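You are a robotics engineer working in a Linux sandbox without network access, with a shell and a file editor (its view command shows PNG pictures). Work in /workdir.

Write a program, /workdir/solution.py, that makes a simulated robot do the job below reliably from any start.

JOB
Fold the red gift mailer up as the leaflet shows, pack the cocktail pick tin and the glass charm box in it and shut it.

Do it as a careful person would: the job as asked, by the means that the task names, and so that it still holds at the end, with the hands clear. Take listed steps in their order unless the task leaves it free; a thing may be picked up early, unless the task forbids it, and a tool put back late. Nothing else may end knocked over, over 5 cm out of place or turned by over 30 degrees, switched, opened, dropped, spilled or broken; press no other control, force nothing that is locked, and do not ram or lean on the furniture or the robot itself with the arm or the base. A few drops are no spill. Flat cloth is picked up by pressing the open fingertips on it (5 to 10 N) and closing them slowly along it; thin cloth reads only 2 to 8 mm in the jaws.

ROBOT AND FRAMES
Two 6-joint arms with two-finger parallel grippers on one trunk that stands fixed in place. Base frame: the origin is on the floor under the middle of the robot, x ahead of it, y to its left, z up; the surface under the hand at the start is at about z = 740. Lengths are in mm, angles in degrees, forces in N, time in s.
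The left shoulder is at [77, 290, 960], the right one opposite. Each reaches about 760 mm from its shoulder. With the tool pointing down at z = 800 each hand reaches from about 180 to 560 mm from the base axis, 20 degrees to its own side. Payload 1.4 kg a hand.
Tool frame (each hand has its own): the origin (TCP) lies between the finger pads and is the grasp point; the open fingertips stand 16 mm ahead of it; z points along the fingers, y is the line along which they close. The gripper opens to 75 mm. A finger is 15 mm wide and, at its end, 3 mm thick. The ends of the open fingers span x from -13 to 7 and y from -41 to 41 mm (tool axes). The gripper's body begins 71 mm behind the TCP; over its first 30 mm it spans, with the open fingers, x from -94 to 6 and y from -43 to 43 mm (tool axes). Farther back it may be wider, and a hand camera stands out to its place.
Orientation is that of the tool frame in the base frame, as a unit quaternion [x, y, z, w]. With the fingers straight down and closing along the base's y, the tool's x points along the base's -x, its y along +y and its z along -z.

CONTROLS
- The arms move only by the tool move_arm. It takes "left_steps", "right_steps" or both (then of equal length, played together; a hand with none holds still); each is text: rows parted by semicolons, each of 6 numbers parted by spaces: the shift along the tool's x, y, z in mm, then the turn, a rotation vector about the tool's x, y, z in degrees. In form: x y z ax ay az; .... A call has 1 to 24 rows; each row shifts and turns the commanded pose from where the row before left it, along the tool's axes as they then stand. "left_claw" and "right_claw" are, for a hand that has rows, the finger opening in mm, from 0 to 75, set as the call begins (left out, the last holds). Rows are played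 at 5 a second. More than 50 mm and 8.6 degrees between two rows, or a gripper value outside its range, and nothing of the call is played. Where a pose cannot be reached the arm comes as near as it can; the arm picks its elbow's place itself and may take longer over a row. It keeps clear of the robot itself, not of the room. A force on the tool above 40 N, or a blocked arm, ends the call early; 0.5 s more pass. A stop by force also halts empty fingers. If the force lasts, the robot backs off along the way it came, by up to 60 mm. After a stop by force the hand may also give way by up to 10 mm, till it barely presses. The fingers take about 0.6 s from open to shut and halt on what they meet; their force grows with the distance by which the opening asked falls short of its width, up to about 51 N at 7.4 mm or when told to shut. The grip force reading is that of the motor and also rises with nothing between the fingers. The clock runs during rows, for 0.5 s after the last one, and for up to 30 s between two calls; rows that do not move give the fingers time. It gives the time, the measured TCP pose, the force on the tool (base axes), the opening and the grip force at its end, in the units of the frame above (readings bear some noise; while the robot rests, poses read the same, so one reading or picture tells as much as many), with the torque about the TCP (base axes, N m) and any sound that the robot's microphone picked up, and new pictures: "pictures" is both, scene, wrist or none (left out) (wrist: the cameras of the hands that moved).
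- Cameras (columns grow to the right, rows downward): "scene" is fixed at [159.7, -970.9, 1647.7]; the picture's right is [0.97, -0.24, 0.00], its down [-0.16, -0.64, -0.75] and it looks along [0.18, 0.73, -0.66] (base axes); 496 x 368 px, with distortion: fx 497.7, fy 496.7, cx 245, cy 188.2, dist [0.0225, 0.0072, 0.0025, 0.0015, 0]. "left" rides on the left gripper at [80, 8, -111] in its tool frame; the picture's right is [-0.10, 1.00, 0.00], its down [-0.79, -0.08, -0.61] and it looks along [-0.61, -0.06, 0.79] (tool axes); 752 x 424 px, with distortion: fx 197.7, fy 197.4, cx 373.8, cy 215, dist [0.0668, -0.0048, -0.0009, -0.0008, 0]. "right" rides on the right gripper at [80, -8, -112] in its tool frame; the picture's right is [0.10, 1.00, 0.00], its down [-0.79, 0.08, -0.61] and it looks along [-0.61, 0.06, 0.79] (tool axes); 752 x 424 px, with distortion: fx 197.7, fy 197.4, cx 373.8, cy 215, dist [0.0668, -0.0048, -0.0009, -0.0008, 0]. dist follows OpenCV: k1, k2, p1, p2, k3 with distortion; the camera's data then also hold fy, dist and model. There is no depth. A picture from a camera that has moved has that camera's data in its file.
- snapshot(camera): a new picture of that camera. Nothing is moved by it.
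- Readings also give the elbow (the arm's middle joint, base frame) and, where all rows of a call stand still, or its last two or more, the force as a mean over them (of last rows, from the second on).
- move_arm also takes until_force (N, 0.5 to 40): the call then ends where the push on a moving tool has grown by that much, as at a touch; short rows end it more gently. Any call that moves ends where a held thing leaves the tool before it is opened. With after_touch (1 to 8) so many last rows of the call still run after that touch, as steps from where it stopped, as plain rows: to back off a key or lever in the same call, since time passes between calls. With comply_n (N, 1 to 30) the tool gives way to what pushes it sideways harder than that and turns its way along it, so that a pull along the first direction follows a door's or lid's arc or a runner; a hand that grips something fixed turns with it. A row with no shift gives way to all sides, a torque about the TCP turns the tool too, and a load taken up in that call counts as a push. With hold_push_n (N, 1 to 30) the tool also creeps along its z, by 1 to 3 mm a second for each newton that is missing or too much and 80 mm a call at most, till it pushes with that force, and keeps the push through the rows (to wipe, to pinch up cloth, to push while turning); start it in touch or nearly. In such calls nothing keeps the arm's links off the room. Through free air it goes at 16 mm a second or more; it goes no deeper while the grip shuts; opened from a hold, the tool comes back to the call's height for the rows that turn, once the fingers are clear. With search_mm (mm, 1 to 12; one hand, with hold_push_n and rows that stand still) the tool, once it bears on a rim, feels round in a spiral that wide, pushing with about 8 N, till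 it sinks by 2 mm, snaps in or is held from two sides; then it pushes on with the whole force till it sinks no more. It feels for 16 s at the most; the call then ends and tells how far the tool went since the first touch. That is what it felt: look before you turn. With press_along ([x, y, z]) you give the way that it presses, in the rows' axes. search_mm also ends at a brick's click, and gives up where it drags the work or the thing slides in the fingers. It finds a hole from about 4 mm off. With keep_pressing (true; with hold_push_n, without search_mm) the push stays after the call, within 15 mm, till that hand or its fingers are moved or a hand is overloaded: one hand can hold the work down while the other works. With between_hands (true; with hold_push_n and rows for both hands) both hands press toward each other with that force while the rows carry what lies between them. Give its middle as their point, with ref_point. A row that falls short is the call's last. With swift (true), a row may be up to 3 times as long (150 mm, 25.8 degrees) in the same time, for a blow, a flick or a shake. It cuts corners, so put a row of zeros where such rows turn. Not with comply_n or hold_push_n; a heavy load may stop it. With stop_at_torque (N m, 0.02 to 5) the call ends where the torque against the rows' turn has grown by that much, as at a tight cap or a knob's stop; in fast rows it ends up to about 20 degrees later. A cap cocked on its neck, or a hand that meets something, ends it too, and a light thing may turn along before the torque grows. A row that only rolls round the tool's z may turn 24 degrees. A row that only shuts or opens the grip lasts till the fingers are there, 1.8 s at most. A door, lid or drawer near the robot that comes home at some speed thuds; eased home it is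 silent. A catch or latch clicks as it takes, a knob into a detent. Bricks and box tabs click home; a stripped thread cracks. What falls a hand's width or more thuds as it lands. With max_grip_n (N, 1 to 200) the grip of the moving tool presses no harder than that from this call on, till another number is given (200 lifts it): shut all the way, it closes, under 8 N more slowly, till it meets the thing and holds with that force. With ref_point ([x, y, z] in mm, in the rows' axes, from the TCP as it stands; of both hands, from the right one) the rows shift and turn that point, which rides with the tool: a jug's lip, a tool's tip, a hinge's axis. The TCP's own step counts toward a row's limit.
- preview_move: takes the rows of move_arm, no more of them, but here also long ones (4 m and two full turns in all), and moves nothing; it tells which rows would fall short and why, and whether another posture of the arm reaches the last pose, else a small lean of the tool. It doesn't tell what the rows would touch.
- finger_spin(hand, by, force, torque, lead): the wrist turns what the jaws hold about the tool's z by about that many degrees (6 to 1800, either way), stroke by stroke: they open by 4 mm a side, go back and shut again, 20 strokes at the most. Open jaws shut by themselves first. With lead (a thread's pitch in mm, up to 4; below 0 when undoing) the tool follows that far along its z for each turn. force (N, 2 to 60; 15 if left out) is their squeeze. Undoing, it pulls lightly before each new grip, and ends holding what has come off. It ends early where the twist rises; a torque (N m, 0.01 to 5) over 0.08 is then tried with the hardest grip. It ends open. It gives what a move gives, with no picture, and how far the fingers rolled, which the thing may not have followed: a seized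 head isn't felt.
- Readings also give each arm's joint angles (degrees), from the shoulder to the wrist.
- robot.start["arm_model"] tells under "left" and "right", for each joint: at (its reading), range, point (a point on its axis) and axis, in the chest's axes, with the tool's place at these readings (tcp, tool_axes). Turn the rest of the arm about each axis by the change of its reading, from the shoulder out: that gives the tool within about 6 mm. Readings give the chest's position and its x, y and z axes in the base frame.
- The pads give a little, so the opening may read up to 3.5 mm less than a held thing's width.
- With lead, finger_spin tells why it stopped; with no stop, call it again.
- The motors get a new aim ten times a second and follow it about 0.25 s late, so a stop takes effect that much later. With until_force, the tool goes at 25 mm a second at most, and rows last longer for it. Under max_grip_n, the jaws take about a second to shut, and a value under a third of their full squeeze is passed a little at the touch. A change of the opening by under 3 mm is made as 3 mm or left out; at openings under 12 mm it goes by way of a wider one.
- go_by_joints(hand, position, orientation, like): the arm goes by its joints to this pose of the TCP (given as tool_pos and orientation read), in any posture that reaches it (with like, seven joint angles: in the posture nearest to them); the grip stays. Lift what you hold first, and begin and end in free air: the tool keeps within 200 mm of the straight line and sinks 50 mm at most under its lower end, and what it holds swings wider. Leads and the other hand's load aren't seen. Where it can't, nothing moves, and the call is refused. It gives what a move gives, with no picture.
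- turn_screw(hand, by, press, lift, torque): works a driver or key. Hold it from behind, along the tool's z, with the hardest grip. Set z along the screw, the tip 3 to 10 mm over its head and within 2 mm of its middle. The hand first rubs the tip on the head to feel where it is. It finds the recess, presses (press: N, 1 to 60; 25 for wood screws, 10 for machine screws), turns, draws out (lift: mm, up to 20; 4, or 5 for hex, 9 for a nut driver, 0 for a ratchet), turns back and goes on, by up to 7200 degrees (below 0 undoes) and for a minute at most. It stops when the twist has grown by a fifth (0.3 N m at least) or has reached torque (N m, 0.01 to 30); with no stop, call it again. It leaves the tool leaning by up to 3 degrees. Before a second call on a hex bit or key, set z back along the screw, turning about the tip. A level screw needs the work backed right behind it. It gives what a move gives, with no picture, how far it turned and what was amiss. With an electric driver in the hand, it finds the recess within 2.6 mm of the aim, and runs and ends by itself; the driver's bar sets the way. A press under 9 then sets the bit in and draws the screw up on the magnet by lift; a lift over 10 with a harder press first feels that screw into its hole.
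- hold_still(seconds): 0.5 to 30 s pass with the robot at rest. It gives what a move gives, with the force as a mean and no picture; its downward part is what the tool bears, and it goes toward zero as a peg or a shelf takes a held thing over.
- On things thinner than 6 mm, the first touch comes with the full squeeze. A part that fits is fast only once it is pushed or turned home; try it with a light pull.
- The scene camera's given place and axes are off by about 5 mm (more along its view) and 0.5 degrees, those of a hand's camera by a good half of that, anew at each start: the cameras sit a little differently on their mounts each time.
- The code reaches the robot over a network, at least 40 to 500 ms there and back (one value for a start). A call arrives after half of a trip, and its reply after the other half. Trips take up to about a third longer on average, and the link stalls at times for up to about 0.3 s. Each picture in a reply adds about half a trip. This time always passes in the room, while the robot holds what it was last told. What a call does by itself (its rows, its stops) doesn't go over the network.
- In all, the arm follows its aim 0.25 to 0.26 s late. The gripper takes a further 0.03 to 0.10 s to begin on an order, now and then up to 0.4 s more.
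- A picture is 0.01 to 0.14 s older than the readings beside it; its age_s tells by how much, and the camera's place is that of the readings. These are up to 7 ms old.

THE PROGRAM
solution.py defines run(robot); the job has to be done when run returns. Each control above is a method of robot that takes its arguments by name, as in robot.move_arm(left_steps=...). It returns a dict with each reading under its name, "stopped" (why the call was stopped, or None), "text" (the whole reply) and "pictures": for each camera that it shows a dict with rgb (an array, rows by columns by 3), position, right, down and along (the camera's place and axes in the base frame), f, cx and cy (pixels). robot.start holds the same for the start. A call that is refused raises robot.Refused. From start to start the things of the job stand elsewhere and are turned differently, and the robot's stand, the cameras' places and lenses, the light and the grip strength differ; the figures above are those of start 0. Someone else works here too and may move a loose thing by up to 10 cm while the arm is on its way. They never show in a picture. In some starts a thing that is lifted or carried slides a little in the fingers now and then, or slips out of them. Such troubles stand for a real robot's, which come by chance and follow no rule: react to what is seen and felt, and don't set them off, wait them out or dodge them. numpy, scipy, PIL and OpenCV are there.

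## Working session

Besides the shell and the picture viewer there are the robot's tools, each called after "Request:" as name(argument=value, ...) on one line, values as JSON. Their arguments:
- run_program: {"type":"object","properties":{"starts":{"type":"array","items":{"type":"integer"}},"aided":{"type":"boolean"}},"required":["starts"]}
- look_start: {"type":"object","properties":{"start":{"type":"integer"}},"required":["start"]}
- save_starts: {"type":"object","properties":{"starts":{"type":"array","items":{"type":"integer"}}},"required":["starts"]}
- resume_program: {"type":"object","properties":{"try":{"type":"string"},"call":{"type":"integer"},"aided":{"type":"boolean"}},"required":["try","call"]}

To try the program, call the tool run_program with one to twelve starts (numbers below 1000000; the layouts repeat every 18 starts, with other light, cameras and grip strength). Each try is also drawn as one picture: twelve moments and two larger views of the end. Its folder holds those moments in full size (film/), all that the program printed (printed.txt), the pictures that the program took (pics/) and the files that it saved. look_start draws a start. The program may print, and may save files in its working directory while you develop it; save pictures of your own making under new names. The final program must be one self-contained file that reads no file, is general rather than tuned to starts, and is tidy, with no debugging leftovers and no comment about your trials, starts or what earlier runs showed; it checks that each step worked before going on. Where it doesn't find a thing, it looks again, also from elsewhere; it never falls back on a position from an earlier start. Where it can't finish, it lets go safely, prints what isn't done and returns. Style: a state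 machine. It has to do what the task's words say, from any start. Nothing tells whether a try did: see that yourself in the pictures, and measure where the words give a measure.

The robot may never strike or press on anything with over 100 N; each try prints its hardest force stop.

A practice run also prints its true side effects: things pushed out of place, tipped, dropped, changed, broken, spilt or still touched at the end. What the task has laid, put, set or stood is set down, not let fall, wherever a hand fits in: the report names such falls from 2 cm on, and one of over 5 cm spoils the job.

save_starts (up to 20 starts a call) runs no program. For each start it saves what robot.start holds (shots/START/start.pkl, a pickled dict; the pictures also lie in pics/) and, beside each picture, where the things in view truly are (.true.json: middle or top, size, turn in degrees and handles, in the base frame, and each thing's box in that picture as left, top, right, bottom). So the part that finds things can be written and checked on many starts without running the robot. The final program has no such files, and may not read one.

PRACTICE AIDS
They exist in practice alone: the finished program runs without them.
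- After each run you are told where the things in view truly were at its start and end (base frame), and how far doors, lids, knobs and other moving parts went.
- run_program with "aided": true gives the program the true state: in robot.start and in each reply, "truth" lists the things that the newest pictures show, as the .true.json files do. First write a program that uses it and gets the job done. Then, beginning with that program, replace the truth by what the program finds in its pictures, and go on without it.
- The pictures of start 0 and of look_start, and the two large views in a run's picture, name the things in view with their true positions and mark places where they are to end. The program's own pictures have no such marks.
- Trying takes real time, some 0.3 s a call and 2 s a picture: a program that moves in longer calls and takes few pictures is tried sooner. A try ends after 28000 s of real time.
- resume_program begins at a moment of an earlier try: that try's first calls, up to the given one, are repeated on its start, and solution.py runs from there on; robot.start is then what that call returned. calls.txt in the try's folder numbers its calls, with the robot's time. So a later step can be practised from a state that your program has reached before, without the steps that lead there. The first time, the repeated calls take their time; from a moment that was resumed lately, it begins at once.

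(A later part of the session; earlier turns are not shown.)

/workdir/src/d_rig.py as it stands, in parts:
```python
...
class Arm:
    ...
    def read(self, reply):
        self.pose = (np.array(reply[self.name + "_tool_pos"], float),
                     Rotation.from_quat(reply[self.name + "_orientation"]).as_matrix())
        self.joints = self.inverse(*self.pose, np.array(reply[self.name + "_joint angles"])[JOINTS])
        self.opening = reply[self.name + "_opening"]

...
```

```bash
cd /workdir; cat lib1.py
```

```text
import numpy as np, cv2, pickle, time, json
from scipy.spatial.transform import Rotation as Rot
from scipy.ndimage import map_coordinates, gaussian_filter
np.set_printoptions(precision=1, suppress=True, linewidth=220)
SIDES=('left','right'); J6=[0,1,3,4,5,6]; A=lambda *x: np.array(x,float)
def rv(v):
    v=np.radians(np.asarray(v,float)); t=np.sqrt(v@v)
    if t<1e-12: return np.eye(3)
    a=v/t; K=np.array([[0,-a[2],a[1]],[a[2],0,-a[0]],[-a[1],a[0],0]]); return np.eye(3)+np.sin(t)*K+(1-np.cos(t))*K@K
def lg(R): return np.degrees(cv2.Rodrigues(R)[0].ravel())
def unit(v): v=np.array(v,float); return v/np.linalg.norm(v)
def frame(z,x):
    z=unit(z); x=unit(np.array(x,float)-np.dot(x,z)*z); return np.column_stack([x,np.cross(z,x),z])
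DOWN=frame([0,0,-1],[-1,0,0]); TIP=A(0,0,16)
KP=A(80,80,80,10,10,10); FLEX=A(.05,.03,.08,.55,.3,.3); FR=A(.4,.8,.6,.45,.45,.35)
class Arm:
    def __init__(s,m,chest):
        s.at=np.array(m['at'])[J6]; s.P=np.array(m['point'])[J6]+chest; s.A=np.array(m['axis'])[J6]; s.A/=np.linalg.norm(s.A,axis=1)[:,None]
        s.tcp=np.array(m['tcp'])+chest; s.R=Rot.from_matrix(np.array(m['tool_axes']).T).as_matrix(); s.rng=np.array(m['range'])[J6]
    def fk(s,q,full=False):
        R=np.eye(3); t=np.zeros(3); P=[];Ax=[]
        for i in range(6):
            P.append(R@s.P[i]+t); Ax.append(R@s.A[i])
            Q=rv(s.A[i]*(q[i]-s.at[i])); t=t+R@(s.P[i]-Q@s.P[i]); R=R@Q
        return (R@s.tcp+t,R@s.R)+((np.array(P),np.array(Ax)) if full else ())
    def jac(s,q):
        p,R,P,Ax=s.fk(q,True); return p,R,np.vstack([np.cross(Ax,p-P).T*np.pi/180,Ax.T])
    def ik(s,p,R,q):
        q=np.array(q,float); W=A(1,1,1,3,3,3)
        for it in range(40):
            p0,R0,J=s.jac(q); e=np.r_[p-p0,lg(R@R0.T)]*W
            if e@e<1e-4: break
            J=J*W[:,None]; d=np.linalg.solve(J.T@J+1e-3*np.eye(6),J.T@e); q+=d*min(1,25/abs(d).max())
        return q,np.sqrt(e@e)
    def margin(s,q): return np.minimum(q-s.rng[:,0],s.rng[:,1]-q)
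    def sag(s,q):
        p,R,P,Ax=s.fk(q,True)
        ms=[(1,1.2,(P[1]+P[2])/2),(2,1.0,(P[2]+P[3])/2),(3,0.45,P[4]),(4,0.4,P[5]),(5,0.7,P[5]+R[:,2]*40)]
        return np.array([sum(m*((c[0]-P[i,0])*Ax[i,1]-(c[1]-P[i,1])*Ax[i,0]) for j,m,c in ms if j>=i) for i in range(6)])*9.81e-3*A(0,.03,.08,.55,.3,0)
def camRt(p): return np.column_stack([p['right'],p['down'],p['along']]),np.array(p['position'],float)
def proj(p,X,Rt):
    X=(np.asarray(X,float)-Rt[1])@Rt[0]; z=np.maximum(X[...,2],1)
    x=X[...,0]/z; y=X[...,1]/z; k1,k2,p1,p2,k3=p['dist']; r2=np.minimum(x*x+y*y,9)
    g=1+k1*r2+k2*r2**2+k3*r2**3
    return np.stack([p['f']*(x*g+2*p1*x*y+p2*(r2+2*x*x))+p['cx'],p['fy']*(y*g+p1*(r2+2*y*y)+2*p2*x*y)+p['cy']],-1)
HALF=[(0,-109.5),(5,-110.8),(8.7,-114.5),(10,-119.5),(90,-119.5),(90,-117),(115,-116),(141,-102),(141,-59),(141,-56.5),(156.3,-56.5),(156.3,-53),(163,-52.5),(223,-50),
 (223,50),(163,52.5),(156.3,53),(156.3,56.5),(141,56.5),(141,59),(141,101),(116,115),(90,117),(90,119.5),(82.3,119.5),(100,125.5),(118,141),(134.5,166),(134.5,201),(82.3,219),(82.3,228),(77,228),(77,262),(74,273),(66,280),(55,283),(0,283)]
def samples(half,step=4):
    P=np.array(half,float); P=np.vstack([P,(P*[-1,1])[::-1][1:-1]]); pts=[];nr=[]
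    for i in range(len(P)):
        a,b=P[i],P[(i+1)%len(P)]; L=np.linalg.norm(b-a)
        if L<9: continue
        k=int((L-4)//step)+1; d=(b-a)/L
        for t in np.linspace(3,L-3,k): pts.append([*(a+t*d),2.5]); nr.append([d[1],-d[0],0])
    return np.array(pts),np.array(nr)
BX,BN=samples(HALF)
def edges(p,X,N,Rt,rng,ch):
    q=proj(p,X,Rt); n=proj(p,X+0.5*N,Rt)-q
    T=np.cross(N,[0,0,1.]); t=proj(p,X+0.5*T,Rt)-q; t/=np.linalg.norm(t,axis=1)[:,None]+1e-9
    m=np.stack([t[:,1],-t[:,0]],1); m*=np.sign((m*n).sum(1))[:,None]
    s=np.arange(-rng-3,rng+3.01,0.5); g=q[:,None]+s[None,:,None]*m[:,None]; H,W=ch[0].shape; Xc=(X-Rt[1])@Rt[0]
    ok=(g[...,0].min(1)>1)&(g[...,0].max(1)<W-2)&(g[...,1].min(1)>1)&(g[...,1].max(1)<H-2)&(Xc[:,2]>0.3*np.linalg.norm(Xc,axis=1))
    r,G=[map_coordinates(c,[g[...,1],g[...,0]],order=1,mode='nearest') for c in ch]
    d=r[:,:-4]-r[:,4:]; d=d[:,4:-4]; k=d.argmax(1); i=np.arange(len(k))
    kk=np.clip(k,1,d.shape[1]-2); a,b,c=d[i,kk-1],d[i,kk],d[i,kk+1]
    off=s[kk+6]+0.5*np.clip(0.5*(a-c)/np.minimum(a-2*b+c,-1e-6),-1,1)
    ok&=(k==kk)&(r[i,kk+1]>0.42)&(r[i,kk+11]<0.36)&(G[i,kk+11]>0.9*G[i,kk+1])&(b>0.08)
    return ok,q+off[:,None]*m,m
def chans(p):
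    f=gaussian_filter(p['rgb'].astype(np.float32),(0.7,0.7,0)); return (f[...,0]-f[...,1])/(f[...,0]+10),f[...,1]
def fitcam(p,X,N,Rt,rngs=(20,12,7,4,3,3)):
    R,t=Rt; ch=chans(p)
    for rng in rngs:
        ok,e,m=edges(p,X,N,(R,t),rng,ch)
        if ok.sum()<20: return None
        for it in range(3):
            def res(x): return ((proj(p,X[ok],(rv(x[3:])@R,t+x[:3]))-e[ok])*m[ok]).sum(1)
            r0=res(np.zeros(6)); J=np.stack([(res(np.eye(6)[k]*0.01)-r0)/0.01 for k in range(6)],1)
            w=1/(1+(r0/(0.2*rng))**2); Hs=J.T@(w[:,None]*J); x=-np.linalg.solve(Hs+0.01*np.eye(6),J.T@(w*r0))
            R=rv(x[3:])@R; t=t+x[:3]
    return (R,t),ok,r0,Hs
class Bot:
    def __init__(s,robot):
        s.r=robot; s.last=robot.start; s.log=[robot.start]; s.out=open('out.txt','w'); s.n=0
        s.arm={h:Arm(robot.start['arm_model'][h],A(0,0,960)) for h in SIDES} if 'arm_model' in robot.start else None
        s.cmd={h:s.meas(h) for h in SIDES}
        s.cal={h:np.zeros(12) for h in SIDES}; s.obs={h:[] for h in SIDES}; s.loc={h:np.zeros(3) for h in SIDES}
        s.aim={}; s.qaim={}; s.tau={h:np.zeros(6) for h in SIDES}; s.Fi={h:np.zeros(3) for h in SIDES}; s.ff=1; s.fr={h:np.zeros(6) for h in SIDES}; s.bias={h:np.zeros(6) for h in SIDES}; s.T={}; s.note(robot.start)
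    def dump(s,name):
        pickle.dump({k:getattr(s,k) for k in ('tau','arm','cmd','cal','obs','loc','T','M','n','aim','qaim','fr','bias','Fi')}|{'arm':{h:vars(a) for h,a in s.arm.items()}},open(name+'.pkl','wb'))
    def load(s,path):
        d=pickle.load(open(path,'rb')); s.__dict__.update(d); s.arm={}
        for h in SIDES: s.arm[h]=Arm.__new__(Arm); s.arm[h].__dict__.update(d['arm'][h])
    def p(s,*a): print(*a,file=s.out,flush=True)
    def note(s,r):
        for t in r.get('truth',[]): s.T[t['name'].replace('red gift mailer ','')]=dict(t,n=s.n)
    def call(s,name,**kw):
        r=getattr(s.r,name)(**kw); s.log.append(r); s.n+=1; s.note(r)
        if 'left_tool_pos' in r: s.last=r
        return r
    def truth_pose(s):
        m=s.T['red gift mailer']; s.M=(A(*m['centre'][:2],740),rv([0,0,m['yaw']]))
    def W(s,*u): return s.M[0]+s.M[1]@A(*u)
    def meas(s,h,r=None):
        r=r or s.last; return np.array(r[h+'_tool_pos'],float),Rot.from_quat(r[h+'_orientation']).as_matrix()
    def q(s,h,r=None): return np.array((r or s.last)[h+'_joint angles'])[J6]
    def true(s,h,r=None):
        a=s.arm[h]; p,R=s.meas(h,r); q,_=a.ik(p,R,s.q(h,r)); p,R=a.fk(q+s.cal[h][:6]+a.sag(q)-(s.tau[h]*FLEX if r is None else 0)); return p+s.loc[h],R
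    def tip(s,h,y=0):
        p,R=s.true(h); return s.M[1].T@(p+R@(TIP+[0,y,0])-s.M[0])
    def toread(s,h,p,R,q):
        a=s.arm[h]; qt,e=a.ik(p-s.loc[h],R,q+s.cal[h][:6]); q=qt-s.cal[h][:6]-a.sag(qt); return *a.fk(q),q,e
    def camera(s,h,pic,r=None):
        p0,R0=s.meas(h,r); C,c=camRt(pic); p,R=s.true(h,r); m=s.cal[h][6:]
        return R@rv(m[3:])@R0.T@C, p+R@(R0.T@(c-p0)+m[:3])
    def calib(s,h,pic,X=None,N=None):
        X=BX if X is None else X; N=BN if N is None else N
        f=fitcam(pic,X@s.M[1].T+s.M[0],N@s.M[1].T,s.camera(h,pic))
        if f is None or np.median(abs(f[2]))>.5: s.p('calib failed'); return
        s.obs[h].append((f[0],f[3],{k:pic[k] for k in pic if k!='rgb'},{k:v for k,v in s.last.items() if k.startswith(h)}))
        sig=A(2,2,2,3.5,2,3,.7,.7,1.5,.3,.3,.3)
        def res(x):
            s.cal[h]=x; o=[x/sig]
            for (C,c),H,p,r in s.obs[h]:
                C1,c1=s.camera(h,p,r); e=np.r_[c1-c,lg(C1@C.T)]
                Cv=np.linalg.inv(H)*1.+np.diag(A(1,1,1,.2,.2,.2)**2); o.append(np.linalg.solve(np.linalg.cholesky(Cv),e))
            return np.concatenate(o)
        x=s.cal[h].copy()
        for it in range(2):
            r0=res(x); J=np.stack([(res(x+np.eye(12)[k]*.05)-r0)/.05 for k in range(12)],1); x=x-np.linalg.lstsq(J,r0,rcond=None)[0]
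        r0=res(x); s.p('calib',h,f[1].sum(),x,r0[-6:])
    def rows(s,h,way,lin,ang):
        a=s.arm[h]; cp,cR=s.cmd[h]; out=[]
        if s.aim.get(h) is None:
            p,R=s.true(h); s.aim[h]=(p+R@TIP,R,np.zeros(3))
        p,R,F=s.aim[h]; q=s.q(h); qp=s.toread(h,p-R@TIP,R,q)[2]
        for w_ in way:
            p1,R1=w_[:2]; F1=w_[2] if len(w_)>2 else np.zeros(3)
            w=lg(R.T@R1); k=max(1,int(np.ceil(max(np.linalg.norm(p1-p)/lin,np.linalg.norm(w)/ang,np.linalg.norm(F1-F)/2.5)-.05)))
            for i in range(1,k+1):
                Ri=R@rv(w*i/k); pi=p+(p1-p)*i/k; _,_,q,e=s.toread(h,pi-Ri@TIP,Ri,q)
                t,Q,P,Ax=a.fk(q,True)
                tau=np.cross(Ax,t+Q@TIP-P)@(F+(F1-F)*i/k)/1000
                t1,Q1=a.fk(q+np.degrees(tau/KP)); sc=min(1,118/(np.linalg.norm(t1-t)+1e-6),22.5/(np.linalg.norm(lg(Q.T@Q1))+1e-6)); tau=tau*sc
                s.fr[h]=np.clip(s.fr[h]+(q-qp)*2,-FR,FR); qp=q
                s.tau[h]=tau; qc=q+np.degrees(tau/KP)+tau*FLEX+s.fr[h]*s.ff+s.bias[h]; np_,nR=a.fk(qc)
                if e>.5 or a.margin(qc).min()<5: s.p('  LIMIT',h,qc,round(e,1))
                d=np.r_[cR.T@(np_-cp),lg(cR.T@nR)]; m=int(np.ceil(max(np.linalg.norm(d[:3])/49,np.linalg.norm(d[3:])/8.5,.1)))
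                for _ in range(m):
                    out.append(np.r_[cR.T@(np_-cp)/(m-_),d[3:]/m]); cp=cp+cR@out[-1][:3]; cR=cR@rv(d[3:]/m)
            p,R,F=p1,R1,F1
        s.aim[h]=(p,R,F); s.qaim[h]=q
        return out
    def P(s,u,R,F=(0,0,0),y=0):
        return (s.M[0]+s.M[1]@(np.array(u,float)-R[:,1]*y),s.M[1]@R,s.M[1]@np.array(F,float))
    def go(s,left=None,right=None,lin=35,ang=7.5,still=0,again=2,**kw):
        rows={h:s.rows(h,w if isinstance(w,list) else [w],lin,ang) for h,w in (('left',left),('right',right)) if w is not None}
        n=max(len(r) for r in rows.values())+still
        for h in rows: rows[h]+= [np.zeros(6)]*(n-len(rows[h]))
        pics=kw.pop('pictures',None)
        for i in range(0,n,24):
            a={h+'_steps':';'.join(' '.join('%.3f'%x for x in r) for r in rows[h][i:i+24]) for h in rows}
            if pics and i+24>=n: a['pictures']=pics
            s.call('move_arm',**a,**kw)
            for h in rows:
                p,R=s.cmd[h]
                for r in rows[h][i:i+24]: p=p+R@r[:3]; R=R@rv(r[3:])
                s.cmd[h]=(p,R)
            ex=[l for l in s.last['text'].split('\n') if not any(l.startswith(k) for k in ('clock','left_','right_','chest','left joints allow','right joints allow'))]
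            if ex: s.p('   >>',ex)
            if s.last['stopped'] or any('out of reach' in l for l in ex):
                for h in rows: s.cmd[h]=s.meas(h); s.aim[h]=None; s.tau[h]=np.zeros(6)
                if 'left the tool' in str(s.last['stopped']) and again:
                    last=lambda w:w[-1] if isinstance(w,list) else w
                    return s.go(last(left),last(right),lin,ang,still,again=again-1,**kw,**({'pictures':pics} if pics else {}))
                raise Halt
            s.last['cmd']=dict(s.cmd); s.last['fr']=dict(s.fr); s.last['aim']=dict(s.aim)
        return s.last
    def settle(s,h,u,R,n=2,tol=1,y=0,**kw):
        s.go(**{h:s.P(u,R,y=y)},**kw)
        for i in range(n):
            if np.linalg.norm(u-s.tip(h,y))<tol: break
            q=s.arm[h].ik(*s.meas(h),s.q(h))[0]; s.bias[h]=s.bias[h]+(s.qaim[h]-q)*.8; s.go(**{h:s.P(u,R,y=y)})
    def force(s,h):
        a=s.arm[h]; q=a.ik(*s.meas(h),s.q(h))[0]; qc=a.ik(*s.cmd[h],q)[0]; t,Q,P,Ax=a.fk(q,True)
        J=np.cross(Ax,t+Q@TIP-P)/1000/KP[:,None]; w=1/FR
        return s.M[1].T@np.linalg.lstsq(J*w[:,None],np.radians(qc-q-s.bias[h])*w,rcond=None)[0]
    def ang(s):
        return ' '.join(''.join(w[0] for w in k.split())+'=%d'%t['now'] for k,t in sorted(s.T.items()) if 'now' in t and t['n']==s.n and abs(t['now'])>.5)
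    def show(s,tag='',hs=SIDES,y=0):
        o=f"{s.n} {tag}"
        for h in hs:
            p,R=s.true(h); Q=s.M[1].T
            o+=f" | {h[0]} {s.tip(h,y)}"+(f" e{Q@(p+R@TIP-s.aim[h][0])}" if s.aim.get(h) else '')+f" F{s.force(h)}"
        m=s.T['red gift mailer']; d=s.M[1].T@(m['centre']-s.M[0])
        s.p(o,'|',s.ang(),'M(%d %d %d %d %d)'%(*d.round(),m['yaw'],m['tilt']) if m['n']==s.n else '')
    def snap(s,c): return s.call('snapshot',camera=c)['pictures'][c]
    def save(s): pickle.dump(s.log,open('log.pkl','wb'))
def tool(az,tilt,xaz):
    """Fingers point down, leaning so that they aim toward azimuth az by tilt; tool x (camera side) toward azimuth xaz."""
    a=np.radians(az); return rv(A(np.sin(a),-np.cos(a),0)*tilt)@frame([0,0,-1],[np.cos(np.radians(xaz)),np.sin(np.radians(xaz)),0])
PARK={'left':(A(330,330,900),DOWN),'right':(A(330,-330,900),DOWN)}
def prologue(b):
    b.truth_pose(); b.go(**PARK,left_claw=0,right_claw=0,pictures='scene')
    for h,sg in (('left',-1),('right',1)):
        for u,R in (([sg*60,40,100],tool(90,10,-90+sg*20)),([sg*20,60,70],tool(90+sg*80,25,-90+sg*80)),([sg*10,20,80],tool(90-sg*40,15,-90-sg*30)),([sg*60,0,60],tool(90,30,-90))):
            b.go(**{h:b.P(u,R)},pictures='wrist',still=1); b.calib(h,b.last['pictures'][h])
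        b.go(**{h:PARK[h]})
def cs(a): return np.cos(np.radians(a)),np.sin(np.radians(a))
def scoop(b,h,edge,az,r0,xaz,steps,t0=10,F=5,y0=16,tag='scoop'):
    """edge: point on the free edge; az: way to the hinge; steps: (angle, radius, push, tilt)"""
    d=A(*cs(az),0); E=A(*edge,0); Z=A(0,0,1); R=tool(az,t0,xaz); y=-y0*np.sign(R[:,1]@d)
    b.go(**{h:b.P(E-10*d+20*Z,R,y=y),h+'_claw':30})
    b.settle(h,E-9*d+8*Z,R,y=y,n=1)
    b.go(**{h:b.P(E-8*d,R,-3*Z,y)},lin=3,still=1); z0=b.tip(h,y)[2]
    b.go(**{h:[b.P(E-7*d+z0*Z,R,-1.5*Z,y),b.P(E+z0*Z,R,F*d-1.5*Z,y)]},lin=3); b.show(tag+' push',[h],y)
    E=E+d*((b.tip(h,y)-E)@d)+z0*Z
    way=[]
    for a,r,f,t in steps:
        c,s=cs(a); e=-d*c+Z*s; way.append(b.P(E+r0*d+r*e,tool(az,t,xaz),-f*e,y))
    b.go(**{h:way},lin=6); b.show(tag+' lift',[h],y)
    return y
class W:
    """Waypoint: fingertip u, tool R, set force F, finger offset y, constrained direction n."""
    def __init__(s,u,R,F=(0,0,0),y=0,n=None): s.u=np.array(u,float); s.R=R; s.F=np.array(F,float); s.y=y; s.n=None if n is None else unit(n)
def stiff(b,h):
    t,Q,P,Ax=b.arm[h].fk(b.q(h),True); J=np.cross(Ax,t+Q@TIP-P)@b.M[1]/1000
    return np.linalg.inv(J.T@(J/KP[:,None]))/1000
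def track(b,left=None,right=None,cap=8,gain=.8,keep=False,tag=None,lin=12,hold=None,**kw):
    ways={h:(w if isinstance(w,list) else [w]) for h,w in (('left',left),('right',right)) if w is not None}
    if not hasattr(b,'Fi'): b.Fi={h:np.zeros(3) for h in SIDES}
    for h in ways:
        if not keep and h!=hold: b.Fi[h]=np.zeros(3)
    for i in range(max(len(w) for w in ways.values())):
        cur={h:w[min(i,len(w)-1)] for h,w in ways.items()}; a={}
        for h,w in cur.items():
            u=w.u
            if w.n is not None: u=u+w.n*((b.tip(h,w.y)-u)@w.n if getattr(w,'float',False) else 0); b.Fi[h]-=w.n*(b.Fi[h]@w.n)
            a[h]=b.P(u,w.R,w.F+b.Fi[h],w.y)
        b.go(**a,lin=lin,**kw)
        for h,w in cur.items():
            e=w.u-b.tip(h,w.y); Pn=np.eye(3) if w.n is None else np.eye(3)-np.outer(w.n,w.n)
            F=b.Fi[h]+gain*Pn@stiff(b,h)@Pn@e; b.Fi[h]=F*min(1,cap/(np.linalg.norm(F)+1e-9))
        if tag is not None: b.p(b.n,tag,*[f'{h[0]} {b.tip(h,w.y)} e{b.tip(h,w.y)-w.u} Fi{b.Fi[h]}' for h,w in cur.items()],b.ang(),b.mp())
def _mp(s):
    m=s.T['red gift mailer']; d=s.M[1].T@(m['centre']-s.M[0]); y0=np.degrees(np.arctan2(s.M[1][1,0],s.M[1][0,0]))
    return 'M(%d %d %d y%d t%d)'%(*d.round(),round(m['yaw']-y0),m['tilt']) if m['n']==s.n else ''
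Bot.mp=_mp
def tool2(tu,tv,xaz):
    """Fingers aim tu degrees toward +u and tv toward +v."""
    z=unit([np.tan(np.radians(tu)),np.tan(np.radians(tv)),-1]); return tool(np.degrees(np.arctan2(z[1],z[0])),np.degrees(np.arccos(-z[2])),xaz)
def low(R): return 1+max(-7*R[2,0],6*R[2,0])
def engage(b,h,edge,az,R,F=6,y0=31,tag=None):
    d=A(*cs(az),0); E=A(*edge,0); Z=A(0,0,1); y=-y0*np.sign(R[:,1]@d); z0=low(R)
    b.go(**{h:b.P(E-8*d+20*Z,R,y=y),h+'_claw':2*y0-2})
    b.settle(h,E-7*d+(z0+5)*Z,R,y=y,n=1)
    b.go(**{h:b.P(E-6*d+z0*Z,R,-4*Z,y)},lin=3,still=1); z0=b.tip(h,y)[2]
    for f,fz in ((1,3),(3,3),(F,3),(F,1)):
        b.go(**{h:b.P(E+z0*Z,R,f*d-fz*Z,y)},lin=3)
    if tag: b.show(tag+' push z0=%.1f'%z0,[h],y)
    return y,E+d*((b.tip(h,y)-E)@d)+z0*Z
def guard(f):
    def run(robot):
        b=Bot(robot)
        try: f(b)
        except Halt: b.p('HALT')
        b.dump('s1'); b.save()
    return run
class Halt(Exception): pass
def press(b,h,uv,R,N=18,op=0,z=2.5):
    b.go(**{h:b.P([*uv,20],R),h+'_claw':op})
    b.go(**{h:b.P([*uv,z],R,[0,0,-2])},lin=8)
    u=b.tip(h); b.go(**{h:b.P(u,R,[0,0,-N])}); b.Fi[h]=np.zeros(3)
    return W(b.tip(h),R,[0,0,-N],n=[0,0,1])
def blade(az,under,lean,xaz): return tool(az,under,xaz)@rv([0,-lean,0])
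def yo(R,az,op): return -(op/2+1)*np.sign(R[:,1]@A(*cs(az),0))
HAND={1:'right',-1:'left'}; Z=A(0,0,1)
def tr(b,ways,**kw): track(b,ways.get('left'),ways.get('right'),**kw)
def lift(b,*hs,dz=25):
    for h in hs: b.Fi[h]=np.zeros(3)
    R={h:b.M[1].T@b.aim[h][1] for h in hs}
    b.go(**{h:[b.P(b.tip(h),R[h]),b.P(b.tip(h)+dz*Z,R[h])] for h in hs})
def drag(b,X,Y,yaw,N=9,tag=None):
    Rs={HAND[s]:blade(0,0,22,90-90*s) for s in (1,-1)}; U={HAND[s]:A(140*s,-22,3) for s in (1,-1)}
    b.go(**{h:b.P(U[h]+30*Z,Rs[h]) for h in SIDES},left_claw=0,right_claw=0)
    b.go(**{h:b.P(U[h]+2*Z,Rs[h],-2*Z) for h in SIDES},lin=8)
    b.go(**{h:b.P(b.tip(h),Rs[h],-N*Z) for h in SIDES}); U={h:b.tip(h) for h in SIDES}
    o,Q=b.M; y0=np.degrees(np.arctan2(Q[1,0],Q[0,0])); d=A(X,Y,740)-o; k=int(max(np.linalg.norm(d)/25,abs(yaw-y0)/7))+1
    for h in SIDES: b.Fi[h]=np.zeros(3)
    for t in list(np.arange(1,k+1)/k)+[1]*5:
        b.M=(o+d*t,rv([0,0,y0+(yaw-y0)*t])); e={h:(U[h]-b.tip(h))*[1,1,0] for h in SIDES}
        if t==1 and max(np.linalg.norm(x) for x in e.values())<4: break
        tr(b,{h:W(U[h],Rs[h],-N*Z+.4*N*e[h]/max(4,np.linalg.norm(e[h])),n=Z) for h in SIDES},keep=True,cap=4,tag=tag)
    lift(b,*SIDES); b.truth_pose(); b.p('dragged',b.M[0],b.T['red gift mailer']['yaw'])
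def engage(b,h,edge,az,R,F=6,op=60,tag=None):
    d=A(*cs(az),0); E=A(*edge,0); y=yo(R,az,op); z0=low(R)
    b.go(**{h:b.P(E-13*d+20*Z,R,y=y),h+'_claw':op})
    b.settle(h,E-13*d+(z0+5)*Z,R,y=y,n=1)
    b.go(**{h:b.P(E-13*d+z0*Z,R,-6*Z,y)},lin=3,still=1); t0=b.tip(h,y); z0=t0[2]
    b.go(**{h:[b.P(E-10*d+z0*Z,R,-3*Z,y),b.P(E-3*d+z0*Z,R,2*d-3*Z,y)]+[b.P(E+z0*Z,R,f*d-3*Z,y) for f in np.arange(2,F+.1,.7)]},lin=1.5); t1=b.tip(h,y)
    b.go(**{h:b.P(E+z0*Z,R,F*d-Z,y)},lin=3); t=b.tip(h,y)
    if tag: b.p(b.n,tag,*['(%.1f %.1f)'%((x-E)@d,x[2]) for x in (t0,t1,t)],b.mp())
    return y,E+d*((t-E)@d)+z0*Z
def yaw_of(b): return np.degrees(np.arctan2(b.M[1][1,0],b.M[1][0,0]))
def fold(b,h,C,e0,t0,r,angles,R,F,y,hold=None,f=0,slack=12,tag=None,cap=9,give=(1,1),side=lambda a:0,**kw):
    """Carries the fingertip round the hinge through C; e0, t0: radial and tangent at 0; F(a): push toward the hinge."""
    e0=np.array(e0,float); t0=np.array(t0,float); ax=np.cross(e0,t0); rad=r if callable(r) else (lambda a:r); dr=dx=0
    for a in angles:
        c,s=cs(a); e=e0*c+t0*s; t=t0*c-e0*s; Ra=R(a) if callable(R) else R
        w={h:b.P(C+(rad(a)+dr)*e+dx*ax,Ra,f*t-(F(a) if callable(F) else F)*e+side(a),y)}
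        if hold: w[hold[0]]=b.P(hold[1].u,hold[1].R,hold[1].F+b.Fi[hold[0]],hold[1].y)
        b.go(**w,lin=12,**kw); p=b.tip(h,y)-C; an=np.degrees(np.arctan2(p@t0,p@e0)); an=a+(an-a+180)%360-180; rr=np.hypot(p@t0,p@e0)
        f=np.clip(f+.7*(t@stiff(b,h)@t)*np.radians(a-an)*rr,-2,cap); dr=np.clip(give[0]*(rr-rad(a)),-slack,slack); dx=np.clip(give[1]*(p@ax),-slack,slack)
        if hold:
            g,H=hold; Pn=np.eye(3)-np.outer(H.n,H.n); G=b.Fi[g]+.8*Pn@stiff(b,g)@Pn@(H.u-b.tip(g,H.y)); b.Fi[g]=G*min(1,8/(np.linalg.norm(G)+1e-9))
        if tag: b.p(b.n,tag,'%d: %.0f r%+.1f x%+.1f f%.1f'%(a,an,rr-rad(a),p@ax,f),b.ang(),b.mp())
    return f
def flick(b,h,C,e0,t0,r,angles,R,F,f,y,side=lambda a:0,lin=14,**kw):
    e0=np.array(e0,float); t0=np.array(t0,float); w=[]
    for a in angles:
        c,s=cs(a); e=e0*c+t0*s; t=t0*c-e0*s
        w.append(b.P(C+r*e,R(a) if callable(R) else R,f(a)*t-F(a)*e+side(a),y))
    b.go(**{h:w},lin=lin,**kw); p=b.tip(h,y)-C
    return np.degrees(np.arctan2(p@t0,p@e0)),np.hypot(p@t0,p@e0)-r
def now(b,k): return b.T[k]['now']
def bwang(b):
    m=b.T['red gift mailer']; Q=rv([0,0,m['yaw']]); t=b.T['lid']; p=Q.T@(np.array(t['centre'])-m['centre']); c,s=cs(t['now'])
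    return np.degrees(np.arctan2(p[2],p[1]-56.5)-np.arctan2(54.75*s,63+54.75*c))
Bot.exp=lambda s,*a,**k: None
def claw(b,h,op,n=3,**kw):
    b.call('move_arm',**{h+'_steps':';'.join(['0 0 0 0 0 0']*n),h+'_claw':op},**kw)
    if b.last['stopped']: b.p('claw stopped',b.last['stopped']); b.cmd[h]=b.meas(h)
def press(b,h,uv,R,N=18,op=0,z=2.5):
    b.settle(h,A(*uv,z+9),R,n=1,tol=2,**{h+'_claw':op})
    b.go(**{h:b.P([*uv,z],R,[0,0,-3])},lin=6)
    u=b.tip(h); b.go(**{h:b.P(u,R,[0,0,-N])}); b.Fi[h]=np.zeros(3)
    return W(b.tip(h),R,[0,0,-N],n=[0,0,1])
```

```bash
cd /workdir; grep -n "^def " st.py; wc st.py; python3 - <<'E'
import ast
src=open('st.py').read()
t=ast.parse(src)
last={}
for n in t.body:
    if isinstance(n,ast.FunctionDef): last[n.name]=n
L=src.split('\n')
out=[]
for n in t.body:
    if isinstance(n,ast.FunctionDef):
        if last[n.name] is n: out.append('\n'.join(L[n.lineno-1-len(n.decorator_list):n.end_lineno]))
    else: out.append('\n'.join(L[n.lineno-1:n.end_lineno]))
open('st_last.py','w').write('\n'.join(out)+'\n')
E
wc st_last.py
```

```text
4:def angs(b): return {k:b.T[n]['now'] for k,n in KEY.items() if n in b.T}
5:def allang(b): return ' '.join(f"{k}={b.T[n]['now']:.0f}{'' if b.T[n]['n']==b.n else '?'}" for k,n in KEY.items() if n in b.T and abs(b.T[n]['now'])>1)
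6:def backwall2(b):
18:def earpt(sg,end,th,a,r,s=14,off=6):
22:def holder(b,g,uv,N=22):
26:def backear(b,sg,H,top=148):
37:def frontear(b,sg,H,top=148,op=46):
49:def frontear(b,sg,top=150,th=83,r=33,a0=30):
60:def sidehold(b,g,u=135,N=18):
64:def uphold(b,sg):
69:def basehold(b,g,u=28,N=22):
73:def side1(b,sg,H):
79:def wallpt(u,th,s): return A(u,-56.5-s*cs(th)[0],1.25+s*cs(th)[1])
80:def pinchwall(b,g,u=52,th=84):
84:def side(b,sg,u=38):
97:def roll(b,sg):
106:def snd(b): return [l for l in b.last['text'].split('\n') if l.startswith('heard')]
107:def fa(b,sg):
110:def roll(b,sg):
123:def letwall(b,g):
126:def lidback(b,sg):
131:def side(b,sg,back=True):
144:def toppress(b,sg):
152:def pack(b,h,name,wid,z,v=-4):
161:def lidpt(l,s,u=0,off=0):
163:def wingpose(sg,a,l,r=34,s=64,lam=42,back=0):
166:def wings(b,top=95,L=36):
188:def flappt(l,tf,r,u=0,off=0):
190:def wings(b,top=89,L=44):
211:def flap(b):
220:def crackflap(b,top=38):
227:def wings(b,top=89,L=44):
256:def lidn(l): return A(0,*cs(l))
257:def wings(b,top=89,L=44):
280:def flap(b):
300:def crackflap(b,top=52,end=2):
307:def wings(b,top=89,L=44):
327:def flap(b,L=50):
349:def flap(b,L=53):
373:def flap(b,L=50):
  397  1489 34591 st.py
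  186   710 15923 st_last.py
```

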